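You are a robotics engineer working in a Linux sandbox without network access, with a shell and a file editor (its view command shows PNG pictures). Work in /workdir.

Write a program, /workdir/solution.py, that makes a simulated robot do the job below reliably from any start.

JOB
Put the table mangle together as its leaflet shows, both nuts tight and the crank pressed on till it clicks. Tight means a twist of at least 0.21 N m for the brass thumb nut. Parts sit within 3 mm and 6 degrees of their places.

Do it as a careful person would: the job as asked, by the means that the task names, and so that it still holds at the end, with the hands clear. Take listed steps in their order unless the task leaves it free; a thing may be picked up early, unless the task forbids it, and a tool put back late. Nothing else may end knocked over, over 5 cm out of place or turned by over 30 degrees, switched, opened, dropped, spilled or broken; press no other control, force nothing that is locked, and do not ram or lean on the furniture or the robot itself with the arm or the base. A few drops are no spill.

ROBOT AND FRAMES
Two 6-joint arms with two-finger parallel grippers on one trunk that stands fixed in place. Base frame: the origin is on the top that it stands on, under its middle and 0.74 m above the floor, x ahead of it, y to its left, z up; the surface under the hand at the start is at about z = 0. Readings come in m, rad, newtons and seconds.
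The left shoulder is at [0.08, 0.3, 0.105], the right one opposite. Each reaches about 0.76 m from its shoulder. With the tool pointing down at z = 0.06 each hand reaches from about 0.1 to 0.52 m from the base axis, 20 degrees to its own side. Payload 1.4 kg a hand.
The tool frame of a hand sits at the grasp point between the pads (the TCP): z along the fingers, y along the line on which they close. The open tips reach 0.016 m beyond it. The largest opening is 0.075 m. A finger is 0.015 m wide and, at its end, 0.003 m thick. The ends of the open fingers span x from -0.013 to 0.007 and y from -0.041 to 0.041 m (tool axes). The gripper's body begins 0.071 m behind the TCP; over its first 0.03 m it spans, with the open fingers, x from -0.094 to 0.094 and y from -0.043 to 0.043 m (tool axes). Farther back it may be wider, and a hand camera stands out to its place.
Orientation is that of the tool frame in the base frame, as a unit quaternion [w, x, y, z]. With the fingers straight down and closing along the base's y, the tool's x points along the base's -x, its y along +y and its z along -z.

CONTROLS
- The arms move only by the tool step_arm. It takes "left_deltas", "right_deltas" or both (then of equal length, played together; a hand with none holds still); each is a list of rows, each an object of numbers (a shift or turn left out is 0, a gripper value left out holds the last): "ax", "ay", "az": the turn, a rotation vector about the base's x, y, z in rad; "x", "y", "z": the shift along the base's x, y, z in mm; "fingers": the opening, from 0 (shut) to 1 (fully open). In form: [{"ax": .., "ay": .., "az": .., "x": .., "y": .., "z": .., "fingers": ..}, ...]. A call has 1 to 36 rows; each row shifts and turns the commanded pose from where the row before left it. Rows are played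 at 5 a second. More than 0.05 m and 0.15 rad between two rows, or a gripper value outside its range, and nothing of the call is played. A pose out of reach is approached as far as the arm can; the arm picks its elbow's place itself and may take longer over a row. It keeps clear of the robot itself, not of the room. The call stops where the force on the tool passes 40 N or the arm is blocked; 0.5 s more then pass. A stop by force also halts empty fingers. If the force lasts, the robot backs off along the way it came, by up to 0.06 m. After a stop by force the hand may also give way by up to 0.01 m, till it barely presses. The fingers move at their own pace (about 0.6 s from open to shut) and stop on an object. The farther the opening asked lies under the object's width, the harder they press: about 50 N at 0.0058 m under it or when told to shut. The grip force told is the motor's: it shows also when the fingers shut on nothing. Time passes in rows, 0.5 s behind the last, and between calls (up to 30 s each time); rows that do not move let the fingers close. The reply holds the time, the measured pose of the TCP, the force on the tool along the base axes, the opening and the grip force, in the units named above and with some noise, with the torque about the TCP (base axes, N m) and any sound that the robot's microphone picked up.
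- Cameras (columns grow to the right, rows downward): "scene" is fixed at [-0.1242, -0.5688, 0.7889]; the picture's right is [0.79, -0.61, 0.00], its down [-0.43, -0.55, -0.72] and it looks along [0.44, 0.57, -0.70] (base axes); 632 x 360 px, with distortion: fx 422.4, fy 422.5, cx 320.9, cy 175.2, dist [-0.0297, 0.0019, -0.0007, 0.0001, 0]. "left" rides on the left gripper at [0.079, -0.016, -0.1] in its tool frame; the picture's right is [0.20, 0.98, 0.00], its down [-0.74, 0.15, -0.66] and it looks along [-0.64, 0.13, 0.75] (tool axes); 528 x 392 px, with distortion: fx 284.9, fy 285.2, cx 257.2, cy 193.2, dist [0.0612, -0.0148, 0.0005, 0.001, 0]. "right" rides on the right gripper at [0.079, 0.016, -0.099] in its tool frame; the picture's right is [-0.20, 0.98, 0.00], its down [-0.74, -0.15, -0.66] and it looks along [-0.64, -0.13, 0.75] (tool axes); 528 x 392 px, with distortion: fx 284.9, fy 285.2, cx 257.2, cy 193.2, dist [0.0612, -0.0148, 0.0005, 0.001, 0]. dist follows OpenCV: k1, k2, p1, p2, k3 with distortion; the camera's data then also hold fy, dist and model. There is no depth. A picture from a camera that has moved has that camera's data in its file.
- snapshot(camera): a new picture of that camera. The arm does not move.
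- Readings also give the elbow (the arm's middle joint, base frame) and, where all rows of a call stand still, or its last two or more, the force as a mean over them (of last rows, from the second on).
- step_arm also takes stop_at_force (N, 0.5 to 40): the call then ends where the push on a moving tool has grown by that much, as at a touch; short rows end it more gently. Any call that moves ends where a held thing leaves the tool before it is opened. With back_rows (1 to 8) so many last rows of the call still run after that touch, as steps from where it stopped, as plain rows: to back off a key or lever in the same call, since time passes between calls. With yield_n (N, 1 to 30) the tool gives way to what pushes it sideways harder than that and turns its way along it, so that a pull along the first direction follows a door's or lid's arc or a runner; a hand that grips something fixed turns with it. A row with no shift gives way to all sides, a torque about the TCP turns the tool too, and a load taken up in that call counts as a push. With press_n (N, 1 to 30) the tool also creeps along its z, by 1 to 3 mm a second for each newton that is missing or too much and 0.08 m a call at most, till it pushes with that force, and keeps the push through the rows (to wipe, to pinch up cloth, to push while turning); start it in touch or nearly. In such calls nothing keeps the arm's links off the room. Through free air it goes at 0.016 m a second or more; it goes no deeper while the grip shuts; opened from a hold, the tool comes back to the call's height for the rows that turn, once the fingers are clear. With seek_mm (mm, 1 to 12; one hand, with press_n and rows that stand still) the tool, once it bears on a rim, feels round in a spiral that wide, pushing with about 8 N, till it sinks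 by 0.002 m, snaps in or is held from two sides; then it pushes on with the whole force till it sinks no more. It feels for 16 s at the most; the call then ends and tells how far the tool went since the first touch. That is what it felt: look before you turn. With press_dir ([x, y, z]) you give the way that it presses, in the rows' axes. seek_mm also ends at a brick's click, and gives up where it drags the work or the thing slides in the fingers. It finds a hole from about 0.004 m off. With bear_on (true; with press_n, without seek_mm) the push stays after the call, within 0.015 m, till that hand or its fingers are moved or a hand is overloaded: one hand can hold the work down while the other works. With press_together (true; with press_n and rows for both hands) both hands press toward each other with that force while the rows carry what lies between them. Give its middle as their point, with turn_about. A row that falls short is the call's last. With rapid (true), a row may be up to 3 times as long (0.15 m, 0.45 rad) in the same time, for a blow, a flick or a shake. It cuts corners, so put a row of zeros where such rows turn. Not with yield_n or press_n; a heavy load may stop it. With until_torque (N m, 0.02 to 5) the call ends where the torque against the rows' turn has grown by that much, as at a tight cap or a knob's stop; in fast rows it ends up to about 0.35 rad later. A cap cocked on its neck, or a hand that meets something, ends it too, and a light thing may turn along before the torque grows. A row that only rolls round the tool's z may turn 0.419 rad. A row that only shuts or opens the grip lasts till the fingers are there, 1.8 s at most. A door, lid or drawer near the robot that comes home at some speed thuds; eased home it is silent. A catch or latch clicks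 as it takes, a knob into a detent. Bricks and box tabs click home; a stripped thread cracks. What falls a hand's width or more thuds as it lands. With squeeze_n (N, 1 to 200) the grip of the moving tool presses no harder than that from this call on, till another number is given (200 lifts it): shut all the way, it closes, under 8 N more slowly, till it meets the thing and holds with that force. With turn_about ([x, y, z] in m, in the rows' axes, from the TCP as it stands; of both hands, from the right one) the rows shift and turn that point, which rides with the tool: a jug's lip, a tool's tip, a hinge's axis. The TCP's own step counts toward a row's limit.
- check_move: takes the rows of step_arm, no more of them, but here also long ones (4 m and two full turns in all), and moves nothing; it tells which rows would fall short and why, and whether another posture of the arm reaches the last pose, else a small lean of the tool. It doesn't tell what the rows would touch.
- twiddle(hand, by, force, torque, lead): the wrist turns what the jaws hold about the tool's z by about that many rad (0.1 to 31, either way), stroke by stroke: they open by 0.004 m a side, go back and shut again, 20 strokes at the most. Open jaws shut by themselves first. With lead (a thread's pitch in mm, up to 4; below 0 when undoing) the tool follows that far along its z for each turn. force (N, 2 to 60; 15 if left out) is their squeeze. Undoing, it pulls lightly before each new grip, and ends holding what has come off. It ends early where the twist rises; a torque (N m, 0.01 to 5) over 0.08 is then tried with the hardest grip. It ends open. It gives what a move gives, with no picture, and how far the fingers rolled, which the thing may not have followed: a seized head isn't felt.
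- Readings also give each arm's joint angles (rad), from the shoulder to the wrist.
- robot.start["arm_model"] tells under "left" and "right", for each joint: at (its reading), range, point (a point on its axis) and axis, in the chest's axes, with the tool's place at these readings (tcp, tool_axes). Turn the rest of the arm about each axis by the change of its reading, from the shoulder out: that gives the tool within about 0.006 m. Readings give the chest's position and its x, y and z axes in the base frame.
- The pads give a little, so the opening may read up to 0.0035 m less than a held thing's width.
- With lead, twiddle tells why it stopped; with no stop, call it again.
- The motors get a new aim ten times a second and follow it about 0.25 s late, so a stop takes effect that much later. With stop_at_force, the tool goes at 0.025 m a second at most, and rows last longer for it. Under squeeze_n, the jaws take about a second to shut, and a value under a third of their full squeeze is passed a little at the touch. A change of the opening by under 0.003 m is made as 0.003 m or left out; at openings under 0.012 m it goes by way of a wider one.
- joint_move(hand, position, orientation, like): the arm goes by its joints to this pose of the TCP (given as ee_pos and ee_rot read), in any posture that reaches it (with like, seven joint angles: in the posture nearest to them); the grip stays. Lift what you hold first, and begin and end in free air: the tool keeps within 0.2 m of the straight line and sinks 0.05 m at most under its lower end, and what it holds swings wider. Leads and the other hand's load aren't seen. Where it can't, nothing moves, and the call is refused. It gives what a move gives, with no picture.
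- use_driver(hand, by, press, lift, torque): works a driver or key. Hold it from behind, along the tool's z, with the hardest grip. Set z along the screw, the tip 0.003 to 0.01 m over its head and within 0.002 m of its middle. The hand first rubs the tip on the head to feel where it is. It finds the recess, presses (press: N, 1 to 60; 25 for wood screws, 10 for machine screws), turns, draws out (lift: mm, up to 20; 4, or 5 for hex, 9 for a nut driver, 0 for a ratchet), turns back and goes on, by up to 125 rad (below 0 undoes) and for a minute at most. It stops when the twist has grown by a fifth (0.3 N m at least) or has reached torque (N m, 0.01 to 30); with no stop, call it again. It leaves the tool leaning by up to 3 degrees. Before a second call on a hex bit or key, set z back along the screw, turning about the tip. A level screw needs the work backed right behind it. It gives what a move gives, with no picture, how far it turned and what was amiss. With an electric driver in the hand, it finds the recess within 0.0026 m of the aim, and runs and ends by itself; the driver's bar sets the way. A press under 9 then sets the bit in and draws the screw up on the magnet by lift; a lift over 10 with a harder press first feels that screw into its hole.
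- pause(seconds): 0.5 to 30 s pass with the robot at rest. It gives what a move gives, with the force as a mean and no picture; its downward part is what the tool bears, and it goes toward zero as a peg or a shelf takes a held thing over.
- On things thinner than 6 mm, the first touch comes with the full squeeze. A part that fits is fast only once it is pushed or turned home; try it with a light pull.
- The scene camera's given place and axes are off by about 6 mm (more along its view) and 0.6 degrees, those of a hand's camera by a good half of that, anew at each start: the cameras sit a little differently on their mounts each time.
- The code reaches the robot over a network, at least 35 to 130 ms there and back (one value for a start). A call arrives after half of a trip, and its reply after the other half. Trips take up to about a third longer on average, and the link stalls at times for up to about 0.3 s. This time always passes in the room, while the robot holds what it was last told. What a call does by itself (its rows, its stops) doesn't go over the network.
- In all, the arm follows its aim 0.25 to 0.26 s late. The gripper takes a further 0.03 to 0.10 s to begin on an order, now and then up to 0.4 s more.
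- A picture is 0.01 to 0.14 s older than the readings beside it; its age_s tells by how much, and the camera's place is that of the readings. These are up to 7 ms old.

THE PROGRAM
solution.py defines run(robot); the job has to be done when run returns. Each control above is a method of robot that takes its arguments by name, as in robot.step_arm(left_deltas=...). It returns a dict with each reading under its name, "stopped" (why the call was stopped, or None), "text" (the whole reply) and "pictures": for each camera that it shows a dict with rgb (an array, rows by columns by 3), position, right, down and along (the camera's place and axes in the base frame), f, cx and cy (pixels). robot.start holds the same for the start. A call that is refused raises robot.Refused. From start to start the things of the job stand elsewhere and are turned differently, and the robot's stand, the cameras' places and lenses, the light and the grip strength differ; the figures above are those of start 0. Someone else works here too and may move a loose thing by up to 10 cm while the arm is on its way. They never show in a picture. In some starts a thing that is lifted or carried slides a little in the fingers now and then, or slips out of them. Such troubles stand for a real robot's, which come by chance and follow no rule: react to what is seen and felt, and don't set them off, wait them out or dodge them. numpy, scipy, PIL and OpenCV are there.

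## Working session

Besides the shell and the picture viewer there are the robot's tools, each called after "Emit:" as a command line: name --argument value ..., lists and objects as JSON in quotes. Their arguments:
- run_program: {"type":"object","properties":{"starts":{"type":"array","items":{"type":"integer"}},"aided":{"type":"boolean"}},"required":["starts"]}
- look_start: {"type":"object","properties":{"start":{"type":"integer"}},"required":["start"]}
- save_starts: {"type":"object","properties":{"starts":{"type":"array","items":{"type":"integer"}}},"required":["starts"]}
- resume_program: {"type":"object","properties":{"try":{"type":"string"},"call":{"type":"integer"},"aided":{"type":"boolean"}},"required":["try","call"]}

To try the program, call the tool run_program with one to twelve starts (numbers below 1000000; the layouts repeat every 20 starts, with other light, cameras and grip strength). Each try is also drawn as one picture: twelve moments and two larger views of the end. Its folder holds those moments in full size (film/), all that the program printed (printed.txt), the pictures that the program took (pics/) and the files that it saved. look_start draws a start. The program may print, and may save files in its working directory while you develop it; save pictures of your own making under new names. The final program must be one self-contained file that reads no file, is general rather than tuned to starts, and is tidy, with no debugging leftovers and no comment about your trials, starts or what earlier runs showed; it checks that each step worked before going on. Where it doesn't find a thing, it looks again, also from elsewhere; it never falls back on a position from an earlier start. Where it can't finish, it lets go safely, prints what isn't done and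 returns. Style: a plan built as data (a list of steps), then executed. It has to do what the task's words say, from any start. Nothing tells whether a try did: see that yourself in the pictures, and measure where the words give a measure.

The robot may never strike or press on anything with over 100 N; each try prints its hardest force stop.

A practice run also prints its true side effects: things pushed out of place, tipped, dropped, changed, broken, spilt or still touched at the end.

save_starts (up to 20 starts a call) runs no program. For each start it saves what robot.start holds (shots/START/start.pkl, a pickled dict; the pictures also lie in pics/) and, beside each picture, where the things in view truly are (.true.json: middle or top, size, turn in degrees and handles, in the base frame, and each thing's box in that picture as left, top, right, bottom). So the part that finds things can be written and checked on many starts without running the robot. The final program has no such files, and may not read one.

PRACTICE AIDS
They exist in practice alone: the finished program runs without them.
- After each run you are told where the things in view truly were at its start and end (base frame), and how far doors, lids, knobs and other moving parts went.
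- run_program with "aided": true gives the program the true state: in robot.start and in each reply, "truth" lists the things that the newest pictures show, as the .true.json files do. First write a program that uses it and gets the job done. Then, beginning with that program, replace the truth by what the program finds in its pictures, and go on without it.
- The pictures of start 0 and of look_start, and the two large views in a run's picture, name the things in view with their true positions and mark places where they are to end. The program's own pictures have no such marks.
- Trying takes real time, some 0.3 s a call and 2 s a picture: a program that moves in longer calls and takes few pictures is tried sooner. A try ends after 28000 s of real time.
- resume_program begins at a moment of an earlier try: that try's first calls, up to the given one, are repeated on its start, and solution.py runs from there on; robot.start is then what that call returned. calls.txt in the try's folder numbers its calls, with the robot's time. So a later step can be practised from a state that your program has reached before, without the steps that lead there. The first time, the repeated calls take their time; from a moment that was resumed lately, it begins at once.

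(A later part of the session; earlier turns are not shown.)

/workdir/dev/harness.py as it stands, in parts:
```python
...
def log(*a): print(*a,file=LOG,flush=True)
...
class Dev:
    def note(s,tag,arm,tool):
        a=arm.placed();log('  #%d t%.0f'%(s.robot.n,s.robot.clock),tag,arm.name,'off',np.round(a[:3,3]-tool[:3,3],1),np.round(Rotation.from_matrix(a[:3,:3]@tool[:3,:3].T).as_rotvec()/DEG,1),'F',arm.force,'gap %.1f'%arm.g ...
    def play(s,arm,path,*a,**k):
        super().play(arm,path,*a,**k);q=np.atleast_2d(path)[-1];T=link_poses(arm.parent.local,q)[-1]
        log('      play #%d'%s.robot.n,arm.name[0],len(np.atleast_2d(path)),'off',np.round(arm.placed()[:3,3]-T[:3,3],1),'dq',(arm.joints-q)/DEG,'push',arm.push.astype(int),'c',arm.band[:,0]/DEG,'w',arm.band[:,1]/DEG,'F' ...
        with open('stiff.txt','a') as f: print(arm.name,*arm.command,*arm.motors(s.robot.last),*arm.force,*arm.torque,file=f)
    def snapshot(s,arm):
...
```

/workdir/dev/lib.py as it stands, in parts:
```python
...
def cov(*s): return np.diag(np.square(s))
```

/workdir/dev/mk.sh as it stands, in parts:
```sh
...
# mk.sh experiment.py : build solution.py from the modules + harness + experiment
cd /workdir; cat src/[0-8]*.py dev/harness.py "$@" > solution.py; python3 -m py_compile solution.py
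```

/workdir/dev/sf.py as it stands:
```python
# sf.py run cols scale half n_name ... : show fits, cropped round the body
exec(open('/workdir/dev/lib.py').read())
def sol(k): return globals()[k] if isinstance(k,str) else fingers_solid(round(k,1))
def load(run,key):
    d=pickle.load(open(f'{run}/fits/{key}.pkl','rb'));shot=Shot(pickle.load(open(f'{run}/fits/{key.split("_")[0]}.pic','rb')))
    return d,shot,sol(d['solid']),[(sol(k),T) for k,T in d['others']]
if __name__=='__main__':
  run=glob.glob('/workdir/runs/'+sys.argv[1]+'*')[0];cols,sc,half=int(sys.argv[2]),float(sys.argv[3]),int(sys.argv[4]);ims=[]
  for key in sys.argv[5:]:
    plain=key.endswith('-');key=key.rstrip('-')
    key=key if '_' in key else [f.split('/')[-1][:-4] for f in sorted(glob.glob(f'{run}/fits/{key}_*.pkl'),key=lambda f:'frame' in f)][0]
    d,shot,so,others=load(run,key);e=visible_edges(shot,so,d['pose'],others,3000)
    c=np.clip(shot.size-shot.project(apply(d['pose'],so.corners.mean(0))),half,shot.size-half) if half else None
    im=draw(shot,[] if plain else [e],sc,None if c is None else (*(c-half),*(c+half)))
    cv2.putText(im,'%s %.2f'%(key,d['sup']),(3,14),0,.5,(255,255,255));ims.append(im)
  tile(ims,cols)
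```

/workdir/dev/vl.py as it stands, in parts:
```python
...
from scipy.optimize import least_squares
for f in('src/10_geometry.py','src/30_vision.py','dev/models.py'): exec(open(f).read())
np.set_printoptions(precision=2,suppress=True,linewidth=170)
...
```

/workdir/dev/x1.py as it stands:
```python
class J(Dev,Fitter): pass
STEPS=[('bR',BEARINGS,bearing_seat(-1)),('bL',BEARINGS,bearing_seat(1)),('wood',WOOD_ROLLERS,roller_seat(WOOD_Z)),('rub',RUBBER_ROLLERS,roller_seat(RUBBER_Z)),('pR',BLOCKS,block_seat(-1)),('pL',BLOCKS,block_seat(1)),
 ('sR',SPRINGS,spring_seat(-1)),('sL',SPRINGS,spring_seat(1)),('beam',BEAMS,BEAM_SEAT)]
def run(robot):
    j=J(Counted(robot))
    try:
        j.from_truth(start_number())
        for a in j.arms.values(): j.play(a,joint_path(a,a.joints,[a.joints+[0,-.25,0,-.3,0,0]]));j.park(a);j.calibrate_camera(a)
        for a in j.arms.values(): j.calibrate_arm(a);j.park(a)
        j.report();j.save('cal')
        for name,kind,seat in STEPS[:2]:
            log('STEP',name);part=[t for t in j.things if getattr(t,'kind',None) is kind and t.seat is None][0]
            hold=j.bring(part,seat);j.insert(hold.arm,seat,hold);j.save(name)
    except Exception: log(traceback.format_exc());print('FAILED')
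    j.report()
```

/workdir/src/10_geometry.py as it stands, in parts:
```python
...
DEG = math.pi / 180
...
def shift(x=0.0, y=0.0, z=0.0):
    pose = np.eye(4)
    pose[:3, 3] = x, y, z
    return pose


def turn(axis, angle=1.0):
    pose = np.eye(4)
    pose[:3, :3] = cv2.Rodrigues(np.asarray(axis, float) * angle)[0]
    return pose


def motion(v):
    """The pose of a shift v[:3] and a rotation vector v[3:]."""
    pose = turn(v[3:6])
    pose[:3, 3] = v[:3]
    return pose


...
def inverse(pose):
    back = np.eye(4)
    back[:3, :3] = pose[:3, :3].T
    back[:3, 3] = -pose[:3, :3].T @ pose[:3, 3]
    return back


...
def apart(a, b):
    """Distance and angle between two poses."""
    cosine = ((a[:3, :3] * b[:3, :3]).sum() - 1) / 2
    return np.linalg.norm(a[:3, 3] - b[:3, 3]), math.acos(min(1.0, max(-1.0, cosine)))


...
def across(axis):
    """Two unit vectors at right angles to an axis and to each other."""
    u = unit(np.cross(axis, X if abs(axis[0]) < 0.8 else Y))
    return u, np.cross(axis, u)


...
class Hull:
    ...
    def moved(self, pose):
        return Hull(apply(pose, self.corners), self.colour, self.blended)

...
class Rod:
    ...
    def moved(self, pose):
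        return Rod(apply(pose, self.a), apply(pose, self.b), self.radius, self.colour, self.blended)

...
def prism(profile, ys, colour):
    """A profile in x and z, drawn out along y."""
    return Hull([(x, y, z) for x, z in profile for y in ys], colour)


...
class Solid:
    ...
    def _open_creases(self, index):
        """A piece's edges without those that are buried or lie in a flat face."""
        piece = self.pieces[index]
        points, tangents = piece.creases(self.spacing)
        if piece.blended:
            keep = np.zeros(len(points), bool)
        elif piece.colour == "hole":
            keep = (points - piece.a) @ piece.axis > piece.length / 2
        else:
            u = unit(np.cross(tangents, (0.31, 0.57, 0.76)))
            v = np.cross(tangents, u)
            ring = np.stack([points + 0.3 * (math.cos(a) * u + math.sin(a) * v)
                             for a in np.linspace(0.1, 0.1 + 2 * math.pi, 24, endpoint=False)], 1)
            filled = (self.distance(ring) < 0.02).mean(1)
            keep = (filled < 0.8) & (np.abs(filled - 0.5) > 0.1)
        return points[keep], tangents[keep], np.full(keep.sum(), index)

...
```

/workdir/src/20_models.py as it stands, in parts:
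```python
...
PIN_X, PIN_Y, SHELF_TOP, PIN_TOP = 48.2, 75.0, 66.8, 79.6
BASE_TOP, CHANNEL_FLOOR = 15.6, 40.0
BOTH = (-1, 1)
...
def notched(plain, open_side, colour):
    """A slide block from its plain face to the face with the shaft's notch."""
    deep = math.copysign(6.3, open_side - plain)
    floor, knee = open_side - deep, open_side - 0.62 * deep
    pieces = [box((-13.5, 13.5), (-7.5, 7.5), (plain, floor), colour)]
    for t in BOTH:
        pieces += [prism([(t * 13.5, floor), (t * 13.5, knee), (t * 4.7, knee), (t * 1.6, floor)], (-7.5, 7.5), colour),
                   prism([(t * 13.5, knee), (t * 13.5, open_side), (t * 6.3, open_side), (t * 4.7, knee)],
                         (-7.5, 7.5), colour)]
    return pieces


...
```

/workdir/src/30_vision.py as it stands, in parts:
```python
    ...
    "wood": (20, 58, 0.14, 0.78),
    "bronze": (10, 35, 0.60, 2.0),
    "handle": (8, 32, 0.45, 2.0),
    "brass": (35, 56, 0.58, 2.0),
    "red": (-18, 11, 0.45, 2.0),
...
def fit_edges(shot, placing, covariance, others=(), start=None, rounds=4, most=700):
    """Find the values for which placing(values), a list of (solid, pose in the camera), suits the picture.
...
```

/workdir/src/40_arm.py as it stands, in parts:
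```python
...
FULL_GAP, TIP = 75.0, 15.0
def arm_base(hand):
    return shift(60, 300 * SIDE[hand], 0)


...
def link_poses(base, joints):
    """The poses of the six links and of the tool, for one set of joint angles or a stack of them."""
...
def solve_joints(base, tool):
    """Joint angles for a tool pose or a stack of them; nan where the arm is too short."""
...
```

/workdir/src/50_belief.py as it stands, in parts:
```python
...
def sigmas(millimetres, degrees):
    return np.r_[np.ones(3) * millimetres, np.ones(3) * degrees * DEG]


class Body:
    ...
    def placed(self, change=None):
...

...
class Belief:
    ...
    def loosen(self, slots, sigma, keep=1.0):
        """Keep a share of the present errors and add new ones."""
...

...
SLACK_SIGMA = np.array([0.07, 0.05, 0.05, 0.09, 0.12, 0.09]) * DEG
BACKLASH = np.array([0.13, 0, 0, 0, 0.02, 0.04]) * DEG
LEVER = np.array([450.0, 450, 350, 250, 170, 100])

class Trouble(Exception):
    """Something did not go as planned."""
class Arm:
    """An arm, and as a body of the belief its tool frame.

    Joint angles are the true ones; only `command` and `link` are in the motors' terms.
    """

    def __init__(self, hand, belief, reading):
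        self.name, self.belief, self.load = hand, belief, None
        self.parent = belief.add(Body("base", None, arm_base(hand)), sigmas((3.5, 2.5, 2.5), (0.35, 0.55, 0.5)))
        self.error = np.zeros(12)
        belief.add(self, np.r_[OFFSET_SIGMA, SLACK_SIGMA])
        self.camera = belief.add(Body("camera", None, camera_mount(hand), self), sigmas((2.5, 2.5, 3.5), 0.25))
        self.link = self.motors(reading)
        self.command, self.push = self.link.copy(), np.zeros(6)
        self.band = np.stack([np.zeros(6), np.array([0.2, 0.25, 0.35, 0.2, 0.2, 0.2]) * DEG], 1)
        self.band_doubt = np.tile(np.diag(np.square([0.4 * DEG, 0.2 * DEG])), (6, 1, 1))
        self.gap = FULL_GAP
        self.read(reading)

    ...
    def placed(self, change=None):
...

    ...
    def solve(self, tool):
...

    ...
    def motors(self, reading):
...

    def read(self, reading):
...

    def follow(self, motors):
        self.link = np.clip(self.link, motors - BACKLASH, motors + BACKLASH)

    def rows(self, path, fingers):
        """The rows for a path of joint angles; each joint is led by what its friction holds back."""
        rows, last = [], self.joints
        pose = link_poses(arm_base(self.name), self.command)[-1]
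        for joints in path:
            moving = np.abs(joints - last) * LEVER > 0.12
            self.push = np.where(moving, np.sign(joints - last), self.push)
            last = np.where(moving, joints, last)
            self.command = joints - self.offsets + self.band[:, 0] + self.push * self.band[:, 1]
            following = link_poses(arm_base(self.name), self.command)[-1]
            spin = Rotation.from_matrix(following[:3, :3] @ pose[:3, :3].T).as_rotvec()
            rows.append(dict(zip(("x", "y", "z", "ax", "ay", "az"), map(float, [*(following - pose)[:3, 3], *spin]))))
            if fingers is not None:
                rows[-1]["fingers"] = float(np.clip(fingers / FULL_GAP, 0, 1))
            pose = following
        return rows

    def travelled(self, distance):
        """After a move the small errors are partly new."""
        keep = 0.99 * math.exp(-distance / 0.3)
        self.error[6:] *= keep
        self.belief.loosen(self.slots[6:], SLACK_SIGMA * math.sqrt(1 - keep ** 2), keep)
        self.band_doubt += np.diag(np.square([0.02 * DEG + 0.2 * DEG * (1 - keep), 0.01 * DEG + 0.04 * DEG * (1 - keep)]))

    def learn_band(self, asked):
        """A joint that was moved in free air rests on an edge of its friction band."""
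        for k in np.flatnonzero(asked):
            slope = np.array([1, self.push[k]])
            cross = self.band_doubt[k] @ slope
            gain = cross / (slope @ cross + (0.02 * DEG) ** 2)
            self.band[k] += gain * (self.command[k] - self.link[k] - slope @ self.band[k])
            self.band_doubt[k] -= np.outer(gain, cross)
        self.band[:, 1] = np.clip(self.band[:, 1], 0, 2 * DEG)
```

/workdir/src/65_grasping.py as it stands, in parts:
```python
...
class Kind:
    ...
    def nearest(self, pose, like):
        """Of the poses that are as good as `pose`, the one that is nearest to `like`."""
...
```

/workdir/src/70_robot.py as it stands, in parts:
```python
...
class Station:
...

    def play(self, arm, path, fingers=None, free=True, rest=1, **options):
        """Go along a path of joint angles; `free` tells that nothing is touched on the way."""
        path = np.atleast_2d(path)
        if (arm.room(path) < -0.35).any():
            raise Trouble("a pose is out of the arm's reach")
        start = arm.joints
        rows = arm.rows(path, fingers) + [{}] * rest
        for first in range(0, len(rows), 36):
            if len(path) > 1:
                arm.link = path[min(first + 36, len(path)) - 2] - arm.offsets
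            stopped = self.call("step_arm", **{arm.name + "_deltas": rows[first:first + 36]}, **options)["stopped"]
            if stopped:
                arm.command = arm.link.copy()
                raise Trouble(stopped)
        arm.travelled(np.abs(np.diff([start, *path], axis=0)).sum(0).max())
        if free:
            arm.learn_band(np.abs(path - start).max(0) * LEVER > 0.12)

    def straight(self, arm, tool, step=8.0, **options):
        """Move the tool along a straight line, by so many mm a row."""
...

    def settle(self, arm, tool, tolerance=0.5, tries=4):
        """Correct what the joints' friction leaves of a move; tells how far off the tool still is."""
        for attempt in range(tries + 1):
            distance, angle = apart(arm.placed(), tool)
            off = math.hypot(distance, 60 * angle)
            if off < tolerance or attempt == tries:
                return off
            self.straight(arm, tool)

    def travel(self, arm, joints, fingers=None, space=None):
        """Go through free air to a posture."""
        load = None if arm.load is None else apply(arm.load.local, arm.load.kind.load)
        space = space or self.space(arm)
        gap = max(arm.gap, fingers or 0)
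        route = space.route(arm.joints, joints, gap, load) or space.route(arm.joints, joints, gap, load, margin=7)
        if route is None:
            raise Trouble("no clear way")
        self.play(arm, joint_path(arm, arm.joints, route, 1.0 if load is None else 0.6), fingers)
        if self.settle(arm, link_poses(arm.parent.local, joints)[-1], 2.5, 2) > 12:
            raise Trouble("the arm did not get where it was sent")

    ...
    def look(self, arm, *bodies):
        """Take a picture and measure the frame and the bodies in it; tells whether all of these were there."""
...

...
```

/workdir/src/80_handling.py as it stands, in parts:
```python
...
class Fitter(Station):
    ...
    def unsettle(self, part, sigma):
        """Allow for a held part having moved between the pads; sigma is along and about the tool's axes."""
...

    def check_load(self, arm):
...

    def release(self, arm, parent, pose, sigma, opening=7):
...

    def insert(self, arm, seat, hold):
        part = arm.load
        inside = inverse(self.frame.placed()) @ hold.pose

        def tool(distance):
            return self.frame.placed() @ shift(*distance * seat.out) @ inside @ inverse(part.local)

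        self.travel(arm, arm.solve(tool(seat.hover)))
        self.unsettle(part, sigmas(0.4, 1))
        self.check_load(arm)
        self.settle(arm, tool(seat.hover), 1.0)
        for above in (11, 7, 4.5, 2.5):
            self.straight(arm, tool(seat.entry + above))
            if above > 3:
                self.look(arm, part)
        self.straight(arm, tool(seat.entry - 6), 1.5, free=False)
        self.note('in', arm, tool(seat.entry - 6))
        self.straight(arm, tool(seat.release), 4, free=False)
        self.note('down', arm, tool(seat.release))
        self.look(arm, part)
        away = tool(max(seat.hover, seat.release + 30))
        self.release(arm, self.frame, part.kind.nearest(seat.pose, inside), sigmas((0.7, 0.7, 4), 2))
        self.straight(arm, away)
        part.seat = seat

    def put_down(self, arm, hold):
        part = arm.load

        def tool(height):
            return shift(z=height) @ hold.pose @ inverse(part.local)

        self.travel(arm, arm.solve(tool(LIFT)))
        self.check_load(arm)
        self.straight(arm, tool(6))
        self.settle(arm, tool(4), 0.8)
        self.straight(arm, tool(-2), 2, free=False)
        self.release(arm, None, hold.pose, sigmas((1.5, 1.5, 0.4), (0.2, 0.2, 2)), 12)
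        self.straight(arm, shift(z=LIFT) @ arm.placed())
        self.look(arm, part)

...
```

View /workdir/v/a.png

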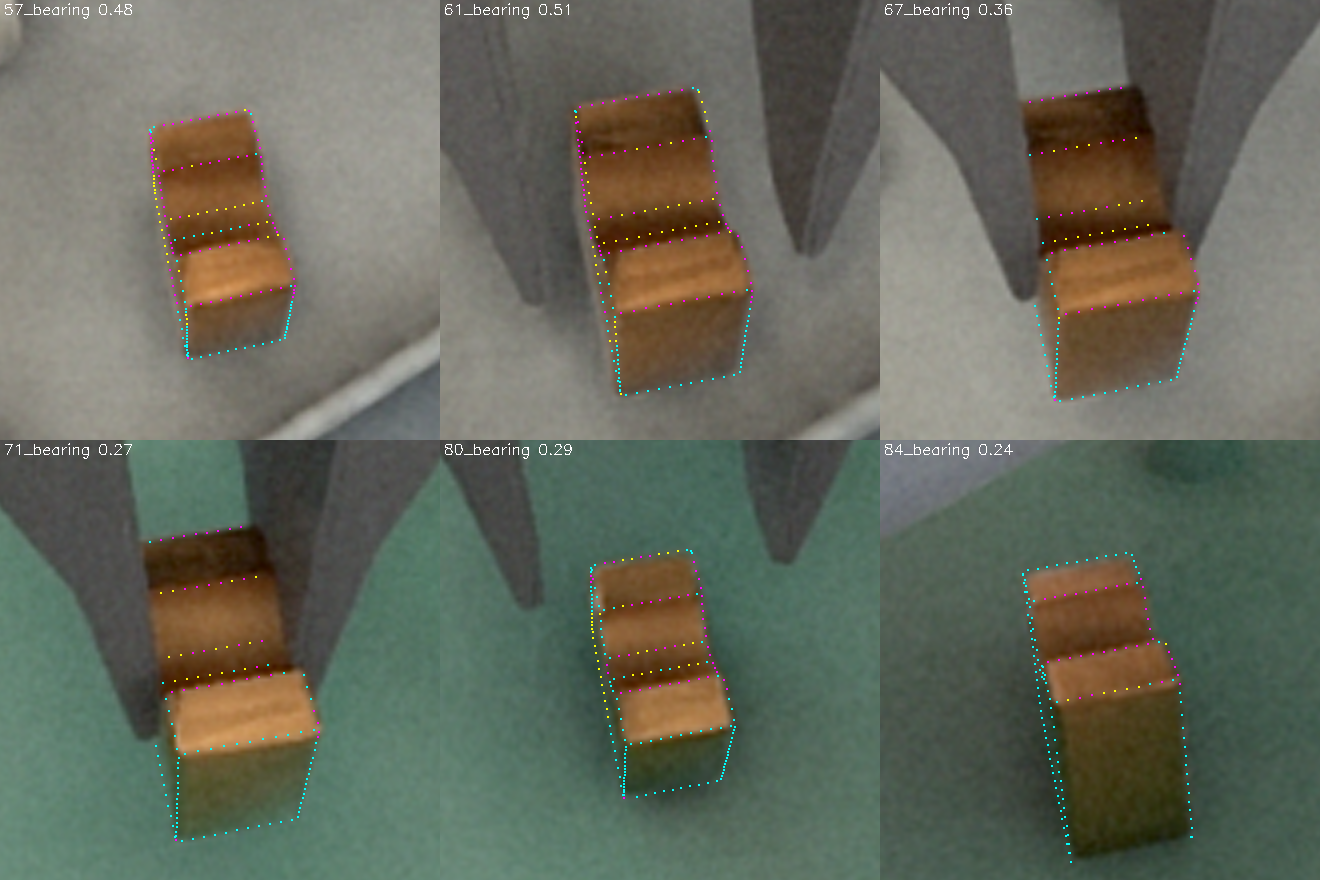

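```bash
cd /workdir; python3 - <<'E'
import re
def sub(f,a,b,n=1):
    s=open(f).read();assert a in s,(f,a);open(f,'w').write(s.replace(a,b,n))
sub('src/30_vision.py','"bronze": (10, 35, 0.60, 2.0)','"bronze": (6, 100, 0.20, 2.0)')
sub('src/30_vision.py','"handle": (8, 32, 0.45, 2.0)','"handle": (6, 40, 0.28, 2.0)')
sub('src/30_vision.py','"brass": (35, 56, 0.58, 2.0)','"brass": (28, 105, 0.28, 2.0)')
sub('src/20_models.py','BASE_TOP, CHANNEL_FLOOR = 15.6, 40.0','BASE_TOP = 14.4')
sub('src/20_models.py','''[prism([(t * 13.5, floor), (t * 13.5, knee), (t * 4.7, knee), (t * 1.6, floor)], (-7.5, 7.5), colour),
                   prism([(t * 13.5, knee), (t * 13.5, open_side), (t * 6.3, open_side), (t * 4.7, knee)],
                         (-7.5, 7.5), colour)]''','''[prism([(t * 13.5, floor), (t * 13.5, knee), (t * 4.7, knee), (t * 1.6, floor)], (-7.5, 7.5), colour),
                   prism([(t * 13.5, knee), (t * 13.5, open_side), (t * 6.3, open_side), (t * 4.7, knee)],
                         (-7.5, 7.5), colour)]''')
sub('src/10_geometry.py','(np.abs(filled - 0.5) > 0.1)','(np.abs(filled - 0.5) > 0.14)')
f='src/50_belief.py'
s=open(f).read()
a=s.index('        self.link = self.motors(reading)');b=s.index('        self.gap = FULL_GAP')
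s=s[:a]+'''        self.link = self.motors(reading)
        self.aim, self.push = link_poses(arm_base(hand), self.link)[-1], np.zeros(6)
        self.bias, self.band = np.zeros(6), FRICTION.copy()
        self.drive_doubt = np.diag(np.square(np.r_[np.full(6, 0.3 * DEG), 0.3 * FRICTION]))
'''+s[b:]
a=s.index('    def rows(self')
s=s[:a]+'''    def rows(self, path, fingers):
        """The rows for a path of joint angles; each joint is led by what its friction holds back."""
        rows, last = [], self.joints
        for joints in path:
            moving = np.abs(joints - last) * LEVER > 0.2
            self.push = np.where(moving, np.sign(joints - last), self.push)
            last = np.where(moving, joints, last)
            aim = link_poses(arm_base(self.name), joints - self.offsets + self.bias + self.push * self.band)[-1]
            step = np.round((aim - self.aim)[:3, 3], 1)
            spin = np.round(Rotation.from_matrix(aim[:3, :3] @ self.aim[:3, :3].T).as_rotvec(), 3)
            self.aim[:3, 3] += step
            self.aim[:3, :3] = turn(spin)[:3, :3] @ self.aim[:3, :3]
            rows.append(dict(zip(("x", "y", "z", "ax", "ay", "az"), map(float, [*step, *spin]))))
            if fingers is not None:
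                rows[-1]["fingers"] = float(np.clip(fingers / FULL_GAP, 0, 1))
        return rows

    def travelled(self, distance):
        """After a move the small errors are partly new."""
        keep = 0.99 * math.exp(-distance / 0.3)
        self.error[6:] *= keep
        self.belief.loosen(self.slots[6:], SLACK_SIGMA * math.sqrt(1 - keep ** 2), keep)
        self.drive_doubt += np.diag(np.square(np.r_[np.full(6, (0.012 + 0.1 * (1 - keep)) * DEG), 0.015 * FRICTION]))

    def learn_drive(self, moved):
        """A joint that was moved in free air rests on an edge of its friction band."""
        base = arm_base(self.name)
        command = solve_joints(base, self.aim)
        scatter = np.array([solve_joints(base, self.aim @ motion(step)) - command for step in np.diag(AIM_SIGMA)])[:, moved]
        slope = np.c_[np.eye(6), np.diag(self.push)][moved]
        cross = self.drive_doubt @ slope.T
        gain = cross @ np.linalg.inv(slope @ cross + scatter.T @ scatter + (0.05 * DEG) ** 2 * np.eye(len(slope)))
        change = gain @ (command - self.motor_joints - self.bias - self.push * self.band)[moved]
        if np.isfinite(change).all():
            self.bias, self.band = self.bias + change[:6], np.clip(self.band + change[6:], 0.2 * FRICTION, 3 * FRICTION)
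            self.drive_doubt -= gain @ cross.T
'''
s=s.replace("LEVER = np","FRICTION = np.array([0.15, 0.33, 0.2, 0.27, 0.24, 0.22]) * DEG\nAIM_SIGMA = sigmas(0.5, 0.08)\nLEVER = np")
s=s.replace('''    def follow(self, motors):
''','''    def follow(self, motors):
        self.motor_joints = motors
''').replace("only `command` and `link` are","only `aim` and `link` are")
open(f,'w').write(s)
f='src/70_robot.py'
sub(f,"arm.command = arm.link.copy()","arm.aim = link_poses(arm_base(arm.name), arm.motor_joints)[-1]")
sub(f,'''        if free:
            arm.learn_band(np.abs(path - start).max(0) * LEVER > 0.12)''','''        moved = np.abs(path - start).max(0) * LEVER > 0.2
        if free and moved.any():
            arm.learn_drive(moved)''')
sub(f,"free=True, rest=1,","free=True, rest=0,")
s=open(f).read();a=s.index('    def settle');b=s.index('    def travel')
s=s[:a]+'''    def settle(self, arm, tool, tolerance=0.6, tries=5, loose=Z):
        """Correct what friction leaves of a move, mainly across the loose way; tells how far off the tool still is."""
        for attempt in range(tries + 1):
            error = (arm.placed() - tool)[:3, 3]
            off = math.hypot(np.linalg.norm(error - 0.65 * (error @ loose) * loose), 40 * apart(arm.placed(), tool)[1])
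            if off < tolerance or attempt == tries:
                return off
            self.straight(arm, tool)

'''+s[b:];open(f,'w').write(s)
f='src/80_handling.py'
s=open(f).read();a=s.index('    def insert(');b=s.index('    def put_down')
s=s[:a]+'''    def work_in(self, arm, tool, out, depth):
        """Push the tool toward a pose until it is within a depth of it, circling where it sticks."""
        u, v = across(out)

        def short():
            return (arm.placed() - tool)[:3, 3] @ out

        self.straight(arm, tool, 1.5, free=False)
        for radius in (0.8, 1.4, 2.0, 2.8):
            self.note('work', arm, tool)
            if short() < depth:
                return True
            angles = np.linspace(0, 4 * math.pi, 17)[1:]
            steps = [radius * min(1, 5 - angle / math.pi * 1.25) * (math.cos(angle) * u + math.sin(angle) * v) for angle in angles]
            self.play(arm, arm.solve(np.array([shift(*step) @ tool for step in steps])), free=False)
        return short() < depth

    def insert(self, arm, seat, hold):
        part = arm.load
        inside = inverse(self.frame.placed()) @ hold.pose
        out = self.frame.placed()[:3, :3] @ seat.out

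        def tool(distance):
            return self.frame.placed() @ shift(*distance * seat.out) @ inside @ inverse(part.local)

        self.travel(arm, arm.solve(tool(seat.hover)))
        for _ in range(3):
            self.unsettle(part, sigmas(0.4, 1))
            self.check_load(arm)
            for above in (12, 7):
                self.straight(arm, tool(seat.entry + above))
                self.look(arm, part)
            self.straight(arm, tool(seat.entry + 3))
            self.settle(arm, tool(seat.entry + 3), 0.7, 3, out)
            self.note('above', arm, tool(seat.entry + 3))
            if self.work_in(arm, tool(seat.entry - 7), out, 3.5):
                break
            self.look(arm, part)
            self.straight(arm, tool(seat.entry + 14))
        else:
            raise Trouble(f"the {part.name} does not go in")
        self.straight(arm, tool(seat.release), 4, free=False)
        self.note('down', arm, tool(seat.release))
        self.look(arm, part)
        away = tool(max(seat.hover, seat.release + 30))
        self.release(arm, self.frame, part.kind.nearest(seat.pose, inside), sigmas((0.7, 0.7, 4), 2))
        self.straight(arm, away)
        part.seat = seat
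        self.look(arm, part)

'''+s[b:];open(f,'w').write(s)
f='dev/harness.py'
sub(f,"'c',arm.band[:,0]/DEG,'w',arm.band[:,1]/DEG","'c',arm.bias/DEG,'w',arm.band/DEG")
sub(f,"*arm.command,","*solve_joints(arm_base(arm.name),arm.aim),")
E
sed -i 's/STEPS\[:2\]/STEPS[:4]/' dev/x1.py; dev/mk.sh dev/x1.py
cat > /tmp/a.py <<'E'
exec(open('/workdir/dev/sf.py').read().split("if __name__")[0])
for key in ('57_bearing','61_bearing','67_bearing','71_bearing','80_bearing','84_bearing','84_frame'):
    d,shot,so,others=load('/workdir/runs/008_start0',key)
    f=fit_edges(shot,lambda v:[(so,d['before']@motion(v))],cov(2,2,2,.05,.05,.05) if 'fr' not in key else cov(2,2,2,.01,.01,.01),others);print(key,f.support,f.count,f.values[:3],f.values[3:]/DEG)
E
OMP_NUM_THREADS=1 python3 /tmp/a.py
```

```text
57_bearing 0.6804097890853882 169 [-2.11 -3.04 -1.54] [-0.87  0.96 -0.78]
61_bearing 0.7059062123298645 168 [-0.01  1.19 -0.02] [0.58 1.   0.52]
67_bearing 0.7218559384346008 107 [-0.86 -0.88  0.14] [ 0.11  0.87 -0.68]
71_bearing 0.5508708953857422 107 [-0.68 -0.56  1.33] [-0.83 -0.58 -3.5 ]
80_bearing 0.5385956764221191 168 [-1.85 -0.06 -1.35] [-2.19  0.94 -1.89]
84_bearing 0.36477652192115784 155 [-1.58  1.12 -0.32] [ 1.47 -0.81 -1.53]
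84_frame 0.4174780249595642 414 [-0.29  0.07 -0.56] [-0.42 -0.29 -0.12]
```

Emit:
run_program --starts '[0,2,5]'

```text
start 0: the program ran to its end; ended at 347 s after 206 calls; force stops 0; side effects: none; picture: runs/012_start0/film.png
truly, at the start (base frame, m): mangle frame middle [0.441, 0.012, 0.091], turned -87.0 degrees; bronze bearing middle [0.236, -0.321, 0.016], turned -101.0 degrees; pressure block middle [0.295, -0.297, 0.023], turned -82.0 degrees; coil spring middle [0.349, -0.29, 0.017], turned -82.0 degrees; bronze bearing middle [0.223, -0.271, 0.016], turned 109.0 degrees; pressure block middle [0.305, -0.368, 0.023], turned -82.0 degrees; coil spring middle [0.358, -0.361, 0.017], turned -82.0 degrees; wooden roller middle [0.212, -0.027, 0.032], turned 7.0 degrees; rubber roller middle [0.289, -0.029, 0.032], turned 7.0 degrees; feed board middle [0.326, 0.315, 0.015], turned -2.0 degrees; feed board middle [0.323, 0.235, 0.015], turned -2.0 degrees; top beam middle [0.33, 0.407, 0.02], turned -2.0 degrees; brass thumb nut middle [0.4, -0.283, 0.012], turned -82.0 degrees; brass thumb nut middle [0.41, -0.354, 0.012], turned -82.0 degrees; mangle crank middle [0.473, -0.309, 0.015], turned 7.0 degrees; small parts tray middle [0.364, -0.324, 0.006], turned -82.0 degrees
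truly, at the end (base frame, m): mangle frame middle [0.441, 0.012, 0.091], turned -87.0 degrees; pressure block middle [0.295, -0.297, 0.023], turned -82.0 degrees; coil spring middle [0.349, -0.29, 0.017], turned -82.0 degrees; pressure block middle [0.305, -0.368, 0.023], turned -82.0 degrees; coil spring middle [0.358, -0.361, 0.017], turned -82.0 degrees; wooden roller middle [0.44, 0.01, 0.058], turned -177.0 degrees; rubber roller middle [0.442, -0.001, 0.102], turned -177.0 degrees; feed board middle [0.323, 0.235, 0.015], turned -2.0 degrees; top beam middle [0.33, 0.407, 0.02], turned -2.0 degrees; brass thumb nut middle [0.4, -0.283, 0.012], turned -82.0 degrees; brass thumb nut middle [0.41, -0.354, 0.012], turned -82.0 degrees; mangle crank middle [0.473, -0.309, 0.015], turned 7.0 degrees; roller rest middle [0.247, -0.022, 0.018], turned -83.0 degrees; small parts tray middle [0.364, -0.324, 0.006], turned -82.0 degrees; long parts tray middle [0.327, 0.325, 0.006], turned -92.0 degrees

start 2: the program ran to its end; ended at 312 s after 182 calls; force stops 0; side effects: mangle lower is still touched; picture: runs/012_start2/film.png
truly, at the start (base frame, m): mangle frame middle [0.434, 0.007, 0.091], turned -91.0 degrees; bronze bearing middle [0.238, -0.443, 0.012], turned 8.0 degrees; pressure block middle [0.319, -0.255, 0.023], turned -94.0 degrees; coil spring middle [0.373, -0.259, 0.017], turned -94.0 degrees; bronze bearing middle [0.256, -0.323, 0.016], turned -94.0 degrees; pressure block middle [0.314, -0.327, 0.023], turned -94.0 degrees; coil spring middle [0.368, -0.33, 0.017], turned -94.0 degrees; wooden roller middle [0.214, -0.017, 0.032], turned 6.0 degrees; rubber roller middle [0.291, -0.02, 0.032], turned 6.0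 degrees; feed board middle [0.317, 0.31, 0.015], turned 5.0 degrees; feed board middle [0.325, 0.23, 0.015], turned 5.0 degrees; top beam middle [0.309, 0.401, 0.02], turned 5.0 degrees; brass thumb nut middle [0.425, -0.262, 0.012], turned -94.0 degrees; brass thumb nut middle [0.42, -0.334, 0.012], turned -94.0 degrees; mangle crank middle [0.49, -0.302, 0.015], turned -5.0 degrees; small parts tray middle [0.381, -0.295, 0.006], turned -94.0 degrees
truly, at the end (base frame, m): mangle frame middle [0.434, 0.007, 0.091], turned -91.0 degrees; pressure block middle [0.319, -0.255, 0.023], turned -94.0 degrees; coil spring middle [0.373, -0.259, 0.017], turned -94.0 degrees; pressure block middle [0.314, -0.327, 0.023], turned -94.0 degrees; coil spring middle [0.368, -0.33, 0.017], turned -94.0 degrees; wooden roller middle [0.436, 0.004, 0.137], turned -6.0 degrees; rubber roller middle [0.29, -0.02, 0.032], turned 6.0 degrees; feed board middle [0.317, 0.31, 0.015], turned 5.0 degrees; feed board middle [0.325, 0.23, 0.015], turned 5.0 degrees; top beam middle [0.309, 0.401, 0.02], turned 5.0 degrees; brass thumb nut middle [0.425, -0.262, 0.012], turned -94.0 degrees; brass thumb nut middle [0.42, -0.334, 0.012], turned -94.0 degrees; mangle crank middle [0.49, -0.302, 0.015], turned -5.0 degrees; roller rest middle [0.252, -0.013, 0.018], turned -84.0 degrees; small parts tray middle [0.381, -0.295, 0.006], turned -94.0 degrees; long parts tray middle [0.316, 0.32, 0.006], turned -85.0 degrees
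FAILED

start 5: the program ran to its end; ended at 163 s after 76 calls; force stops 0; side effects: none; picture: runs/012_start5/film.png
truly, at the start (base frame, m): mangle frame middle [0.446, 0.106, 0.091], turned -89.0 degrees; bronze bearing middle [0.265, -0.242, 0.016], turned 8.0 degrees; pressure block middle [0.325, -0.209, 0.023], turned -91.0 degrees; coil spring middle [0.379, -0.209, 0.017], turned -91.0 degrees; bronze bearing middle [0.161, -0.303, 0.012], turned 120.0 degrees; pressure block middle [0.324, -0.281, 0.023], turned -91.0 degrees; coil spring middle [0.378, -0.281, 0.017], turned -91.0 degrees; wooden roller middle [0.232, 0.049, 0.032], turned 0.0 degrees; rubber roller middle [0.308, 0.038, 0.032], turned 0.0 degrees; feed board middle [0.319, 0.417, 0.015], turned -3.0 degrees; feed board middle [0.315, 0.337, 0.015], turned -3.0 degrees; top beam middle [0.323, 0.509, 0.02], turned -3.0 degrees; brass thumb nut middle [0.431, -0.21, 0.012], turned -91.0 degrees; brass thumb nut middle [0.43, -0.282, 0.012], turned -91.0 degrees; mangle crank middle [0.499, -0.246, 0.015], turned -2.0 degrees; small parts tray middle [0.389, -0.245, 0.006], turned -91.0 degrees
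truly, at the end (base frame, m): mangle frame middle [0.446, 0.106, 0.091], turned -89.0 degrees; bronze bearing middle [0.448, -0.018, 0.046], turned -90.0 degrees; pressure block middle [0.325, -0.209, 0.023], turned -91.0 degrees; coil spring middle [0.379, -0.209, 0.017], turned -91.0 degrees; bronze bearing middle [0.161, -0.303, 0.012], turned 120.0 degrees; pressure block middle [0.324, -0.281, 0.023], turned -91.0 degrees; coil spring middle [0.378, -0.281, 0.017], turned -91.0 degrees; wooden roller middle [0.232, 0.049, 0.032], turned 0.0 degrees; rubber roller middle [0.308, 0.038, 0.032], turned 0.0 degrees; feed board middle [0.319, 0.417, 0.015], turned -3.0 degrees; feed board middle [0.315, 0.337, 0.015], turned -3.0 degrees; top beam middle [0.323, 0.509, 0.02], turned -3.0 degrees; brass thumb nut middle [0.431, -0.21, 0.012], turned -91.0 degrees; brass thumb nut middle [0.43, -0.282, 0.012], turned -91.0 degrees; mangle crank middle [0.499, -0.246, 0.015], turned -2.0 degrees; roller rest middle [0.271, 0.049, 0.018], turned -90.0 degrees
FAILED
```

```bash
cd /workdir; cat > dev/lg.sh <<'E'
#!/bin/bash
# lg.sh run_start [tail lines] : the log without plays
grep -v -e "^      play" -e "^   thing" -e '^  File' -e '^    [~^]' -e '^Traceback' /workdir/runs/$1/log.txt | tail -${2:-40} | cut -c1-${3:-150}
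E
chmod +x dev/lg.sh; dev/lg.sh 012_start2 45; dev/lg.sh 012_start5 22; grep -e work -e above -e down runs/012_start0/log.txt; grep play runs/012_start0/log.txt | tail -22 | cut -c1-60,125-230
```

```text
    #135 l wooden roller sup 0.54 n 128 fit [ 0.  -0.3  0.3] [0. 0. 0.] d 136
    #137 l frame sup 0.61 n 190 fit [1.5 0.9 0.2] [-0.1 -0.1  0.2] d 240
    #137 l wooden roller sup 0.59 n 128 fit [-0.   0.1  0. ] [ 0.2  0.  -0. ] d 136
    #139 l frame sup 0.63 n 182 fit [-0.1 -0.1  0. ] [-0.1 -0.  -0.1] d 236
    #139 l wooden roller sup 0.59 n 124 fit [-0.   0.1  0.1] [ 1.5  0.  -0.1] d 136
  #143 t244 above left off [ 2.1 -1.6  5.1] [-0.9 -0.8  0.2] F [ 0.6 -0.4  0.4] gap 43.6
  #144 t247 work left off [ 2.5 -0.8 14.2] [-1.2 -1.7  0.2] F [-6.1  3.6  0.1] gap 43.6
  #145 t250 work left off [ 2.5 -0.3 14.8] [-1.2 -1.8  0.2] F [0.4 0.  0.5] gap 43.6
  #146 t254 work left off [ 3.2  0.  15. ] [-0.9 -1.7  0.3] F [-0.5 -0.3  1.5] gap 43.6
  #147 t258 work left off [ 3.1 -0.4 15. ] [-1.2 -2.1  0.3] F [-0.9 -0.2  1.1] gap 43.6
    #149 l frame sup 0.60 n 184 fit [ 1.5  1.7 -0.6] [-0.  -0.   0.3] d 232
    #149 l wooden roller sup 0.56 n 120 fit [0.  0.  0.5] [ 2.3 -0.  -0.2] d 136
    #151 l frame sup 0.60 n 179 fit [ 0.  -0.3  0.1] [-0.1 -0.  -0. ] d 237
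    #151 l wooden roller sup 0.60 n 118 fit [ 0. -0.  0.] [ 2.7 -0.  -0.2] d 136
    #153 l frame sup 0.63 n 170 fit [-0.  -0.1  0.1] [-0.1  0.  -0. ] d 242
    #153 l wooden roller sup 0.62 n 118 fit [-0.   0.1 -0.1] [ 0.6  0.  -0. ] d 136
    #155 l frame sup 0.60 n 169 fit [ 0.2  0.3 -0.4] [-0. -0.  0.] d 238
    #155 l wooden roller sup 0.63 n 114 fit [-0.   0.   0.2] [ 2.2 -0.  -0.1] d 136
  #159 t268 above left off [ 1.7 -0.7  4.9] [-0.7 -0.7  0.3] F [-2.5  3.9 -0.4] gap 43.6
  #160 t271 work left off [ 2.4  0.2 14. ] [-1.  -1.7  0.4] F [-4.1  4.5  0.8] gap 43.6
  #161 t275 work left off [ 2.2  0.6 14.7] [-0.9 -2.   0.5] F [ 0.4 -1.6  2.6] gap 43.6
  #162 t279 work left off [ 3.   0.9 14.8] [-0.7 -2.1  0.7] F [ 0.6 -1.5  3.3] gap 43.6
  #163 t282 work left off [ 3.   0.4 15. ] [-0.7 -2.4  0.6] F [ 0.4 -1.8  2.8] gap 43.6
    #165 l frame sup 0.56 n 172 fit [ 1.1  1.5 -0.6] [0.  0.  0.2] d 237
    #165 l wooden roller sup 0.61 n 112 fit [-0.   0.   0.1] [ 2.8  0.  -0.1] d 136
    #167 l frame sup 0.60 n 169 fit [-0.6 -0.6  0.3] [-0.1 -0.  -0.1] d 242
    #167 l wooden roller sup 0.64 n 110 fit [-0.  0.  0.] [ 3.2  0.  -0. ] d 136
    #169 l frame sup 0.59 n 163 fit [-0.1  0.3 -0.2] [-0. -0.  0.] d 246
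    #169 l wooden roller sup 0.64 n 110 fit [-0.  0. -0.] [0.7 0.  0. ] d 136
    #171 l frame sup 0.58 n 166 fit [ 0.1  0.1 -0.2] [-0.1  0.   0. ] d 242
    #171 l wooden roller sup 0.66 n 100 fit [-0.  -0.1  0.3] [ 2.7 -0.  -0.1] d 136
  #175 t293 above left off [ 2.2 -0.3  5. ] [-0.5 -1.3  0.4] F [-0.6  1.6  1.8] gap 43.6
  #176 t296 work left off [ 3.2  0.7 14.4] [-0.7 -2.   0.5] F [-1.6  1.5  5. ] gap 43.6
  #177 t300 work left off [ 2.2 -0.4 14.7] [-0.6 -2.4  0.3] F [-1.   1.4  3.6] gap 43.6
  #178 t303 work left off [ 3.4  1.  15. ] [-0.7 -2.2  0.5] F [ 0.4 -3.3  3.7] gap 43.6
  #179 t307 work left off [ 3.7  1.3 14.8] [-0.6 -2.3  0.5] F [ 0.9 -2.1  3.4] gap 43.6
    #181 l frame sup 0.57 n 158 fit [ 0.3  0.6 -0.4] [-0.   0.   0.1] d 241
    #181 l wooden roller sup 0.59 n 103 fit [ 0.  -0.2  0.6] [1.6 0.  0.2] d 136
    hold=j.bring(part,seat);j.insert(hold.arm,seat,hold);j.save(name)
                            ~~~~~~~~^^^^^^^^^^^^^^^^^^^^
    raise Trouble(f"the {part.name} does not go in")
<run_path>.Trouble: the wooden roller does not go in

   arm left [-0.1   0.76  0.31  2.48 -0.58  2.83] [ 9.2 -0.2  0. ] [ 0.3 -0.8 -0. ] mount [ 0.8  1.1 -0.9] [ 0.  -0.2 -0.3]
   arm right [0.23 0.63 0.13 1.02 0.64 2.53] [ 5.7 -1.3  1.5] [-0.1 -0.6  0.1] mount [ 1.3 -2.  -0.9] [0.  0.1 0.2]
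    #63 r frame sup 0.30 n 201 fit [ 1.5 -3.9 -0.6] [-0.4  0.1 -0.3] d 272
    #63 r bearing sup 0.53 n 114 fit [ 0.6 -0.5  0.3] [-1.1  0.3  1.2] d 137
    #65 r frame sup 0.30 n 269 fit [ 0.2 -2.3 -0.7] [-0.5  0.1 -0.2] d 251
    #65 r bearing sup 0.55 n 93 fit [ 0.3 -0.3  0.3] [-1.2  0.6  1.1] d 136
    #67 r frame sup 0.31 n 283 fit [ 0.  -2.6 -1.2] [-0.5  0.2 -0.2] d 248
    #67 r bearing sup 0.42 n 90 fit [ 0.3 -0.2  0.2] [-0.1  0.1  0.5] d 136
  #69 t153 above right off [0.1 0.6 0.6] [ 0.1 -0.1  0.1] F [ 0.1  0.8 -0.4] gap 14.8
  #70 t156 work right off [ 1.  -1.2  3.8] [-0.  -0.7 -0.3] F [2.2 1.4 0.4] gap 14.8
  #71 t159 work right off [ 0.8 -0.2 -1.2] [-0.3  0.  -0.1] F [2.5 1.5 0.3] gap 14.8
  #72 t160 down right off [ 0.9 -0.1 -0. ] [-0.  -0.2 -0.1] F [3.2 2.1 1.4] gap 14.8
    #73 r frame sup 0.33 n 314 fit [-0.6 -0.  -0.2] [-0.2  0.   0.1] d 234
    #73 r bearing sup 0.45 n 25 fit [0.  0.  0.1] [-0.5  0.3  0.1] d 136
    #76 r frame sup 0.36 n 219 fit [-0.  -1.1 -0.5] [-0.3  0.1 -0.1] d 272
CHECKPOINT bR call 76 t 163
STEP bL
    hold=j.bring(part,seat);j.insert(hold.arm,seat,hold);j.save(name)
    legs = self.plan_moves(part, seat)
    raise Trouble(f"no way to bring the {part.name} to its place")
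<run_path>.Trouble: no way to bring the bearing to its place

   arm left [ 0.65  1.21 -0.62  3.64  1.23  0.6 ] [ 5.3 -0.6 -1.9] [ 0.4 -0.1  0.2] mount [-1.5 -0.2 -0.9] [-0.1 -0.1 -0.1]
   arm right [ 0.35  0.69  0.01 -3.26 -0.27  2.95] [-10.8  -5.7   5.5] [ 0.1 -0.4  0.1] mount [ 1.5 -1.1  3. ] [-0.4  0.5  0.1]
  #91 t186 above right off [ 0.1 -1.1 -1. ] [-0.2  0.3 -0.2] F [-0.4 -1.  -1.2] gap 14.7
  #92 t188 work right off [ 0.2 -0.   1.7] [ 0.  -0.1 -0. ] F [ 2.1  0.4 -0.1] gap 14.7
  #93 t189 down right off [0.2 0.4 0.5] [ 0.1  0.  -0. ] F [-2.6 -1.3 -2.2] gap 14.7
  #143 t259 above left off [ 0.4  0.2 -0.6] [-0.  -0.1 -0. ] F [ 3.3 -0.8  1. ] gap 14.7
  #144 t261 work left off [ 0.3 -0.3 -0.3] [-0.1 -0.1 -0.2] F [ 2.7 -0.6  0.4] gap 14.7
  #145 t262 down left off [ 0.5  0.1 -4. ] [ 0.2  0.  -0.1] F [-5.7  2.5 -3.9] gap 14.7
  #168 t290 above left off [-0.5 -0.  -0.4] [ 0.   0.1 -0.2] F [-3.8  4.4 -5.1] gap 43.5
  #169 t292 work left off [ 0.8 -0.1  1.8] [-0.1 -0.2  0.2] F [-0.2 -0.6 -3.4] gap 43.5
  #170 t296 down left off [ 0.9 -0.1  1. ] [ 0.  -0.   0.2] F [ 0.8  0.5 -3. ] gap 43.5
  #197 t327 above left off [0.9 4.7 5. ] [ 1.4 -0.8  0.4] F [-1.2 -1.   2.6] gap 43.5
  #198 t330 work left off [ 1.3  4.8 14.3] [ 1.1 -1.2  0.4] F [-1.2  0.   6.3] gap 43.5
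  #199 t334 work left off [ 1.   4.1 14.8] [ 0.8 -1.7 -0.1] F [-1.4  0.   1.8] gap 43.5
  #200 t338 work left off [ 1.3  1.6 14.1] [ 0.5 -1.7 -0.6] F [-1.5  1.9  1.5] gap 43.5
  #201 t341 work left off [ 0.2 -2.7 -7.5] [-0.3  0.8 -0.4] F [ 0.8  0.6 -4.7] gap 43.5
  #202 t342 down left off [ 0.7 -1.8 -0.5] [-0.2  0.3 -0.1] F [ 1.4 -1.4 -1. ] gap 43.5
      play #173 l 18 off [ 7.8 -4.2 23.7] dq [-0.06 -1.69 -00.53 -0.57 -0.81  0.19] w [0.12 0.39 0.25 0.27 0.28 0.11] F [-2.1  2.3 -2.6]
      play #175 l 9 off [ 7.1 -2.5  4.5] dq [ 0.25 -0.43 -0..16  0.02 -0.37 -0.06] w [0.12 0.36 0.27 0.24 0.29 0.14] F [ 1.3 -1.1  0.9]
      play #176 l 2 off [ 0.8  0.6 -0.8] dq [-0.09 -0.09  0..23  0.1  -0.14 -0.06] w [0.12 0.36 0.27 0.25 0.29 0.14] F [ 2.5 -1.7  1.9]
      play #178 l 3 off [ 0.7  0.3 -1.2] dq [-0.07  0.15  0..25  0.14 -0.   -0.03] w [0.12 0.35 0.27 0.24 0.29 0.14] F [0.3 0.6 0.8]
      play #180 l 3 off [-0.3 -0.8 -0.7] dq [-0.01  0.2  -0..23  0.15 -0.09 -0.03] w [0.13 0.35 0.27 0.24 0.29 0.14] F [ 2.9 -2.8  0.5]
      play #182 l 1 off [-0.4 -0.3 -1.2] dq [ 0.01  0.15  0..23  0.17 -0.1  -0.04] w [0.12 0.35 0.27 0.24 0.29 0.14] F [ 0.7 -0.8  1.1]
      play #184 l 9 off [ -3.5   6.2 -14.2] dq [ 0.06  1.57  -0.77 -0.09 -0.1  -0.05] w [0.12 0.47 0.38 0.19 0.29 0.14] F [-0.6  0.6 -7.2]
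      play #186 l 16 off [-16.5 -15.1 -17.9] dq [-1.    1.291 -1.41 -0.55 -3.13  1.4 ] w [0.14 0.43 0.35 0.21 0.56 0.22] F [-6.3 -0.8 -8. ]
      play #187 l 4 off [ 4.1 16.7 -2. ] dq [ 1.27 -0.01  0..71 -1.16 -2.42  1.02] w [0.13 0.44 0.42 0.26 0.51 0.2 ] F [ 5.4 -6.6 -1. ]
      play #188 l 3 off [-0.9  8.1  0.1] dq [ 0.45 -0.02 -0..8  -1.59 -2.23  0.87] w [0.17 0.43 0.45 0.28 0.58 0.23] F [ 4.4 -4.  -2.7]
      play #190 l 8 off [-2.2  4.4  2.8] dq [ 0.07 -0.21 -0..89 -2.2  -2.07  0.89] w [0.18 0.42 0.44 0.28 0.59 0.23] F [ 4.8 -5.5 -1.5]
      play #192 l 2 off [-1.6  5.6  5.5] dq [ 0.04 -0.21 -1..82 -2.77 -1.75  0.6 ] w [0.18 0.45 0.42 0.29 0.61 0.25] F [-1.9 -0.1 -0.5]
      play #194 l 2 off [0.6 5.2 5.7] dq [-0.1  -0.1  -0.95  -3.13 -1.24  0.32] w [0.15 0.47 0.42 0.29 0.64 0.27] F [-0.8 -0.2  0.6]
      play #195 l 2 off [1.  4.9 5. ] dq [-0.05 -0.07 -0.81  -3.38 -0.82  0.15] w [0.13 0.48 0.42 0.3  0.66 0.28] F [-0.8  0.7  1.1]
      play #196 l 1 off [1.  4.7 5. ] dq [-0.05 -0.04 -0.87  -3.61 -0.48  0.01] w [0.12 0.49 0.42 0.3  0.68 0.29] F [-0.3 -0.1  1.2]
      play #197 l 1 off [0.9 4.7 5. ] dq [-0.05 -0.17 -0.64  -3.8  -0.16 -0.15] w [0.12 0.5  0.42 0.3  0.7  0.29] F [-1.2 -1.   2.6]
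      play #198 l 11 off [ 1.3  4.8 14.3] dq [-0.03 -0.64 -11.49 -3.8  -0.16 -0.15] w [0.12 0.5  0.42 0.3  0.7  0.29] F [-1.2  0.   6.3]
      play #199 l 16 off [ 1.   4.1 14.8] dq [-0.11 -1.21 -01.49 -3.8  -0.16 -0.15] w [0.12 0.5  0.42 0.3  0.7  0.29] F [-1.4  0.   1.8]
      play #200 l 16 off [ 1.3  1.6 14.1] dq [-0.18 -1.06 -01.49 -3.8  -0.16 -0.15] w [0.12 0.5  0.42 0.3  0.7  0.29] F [-1.5  1.9  1.5]
      play #201 l 16 off [ 0.2 -2.7 -7.5] dq [ 0.09  0.72  01.49 -3.8  -0.16 -0.15] w [0.12 0.5  0.42 0.3  0.7  0.29] F [ 0.8  0.6 -4.7]
      play #202 l 3 off [ 0.7 -1.8 -0.5] dq [ 0.03  0.42 -0..49 -3.8  -0.16 -0.15] w [0.12 0.5  0.42 0.3  0.7  0.29] F [ 1.4 -1.4 -1. ]
      play #205 l 12 off [ 11.4 -10.   20.9] dq [-0.03 -0.742 -0.06 -1.61  0.11 -0.16] w [0.12 0.51 0.34 0.47 0.68 0.29] F [-2.9  3.4 -4. ]
```

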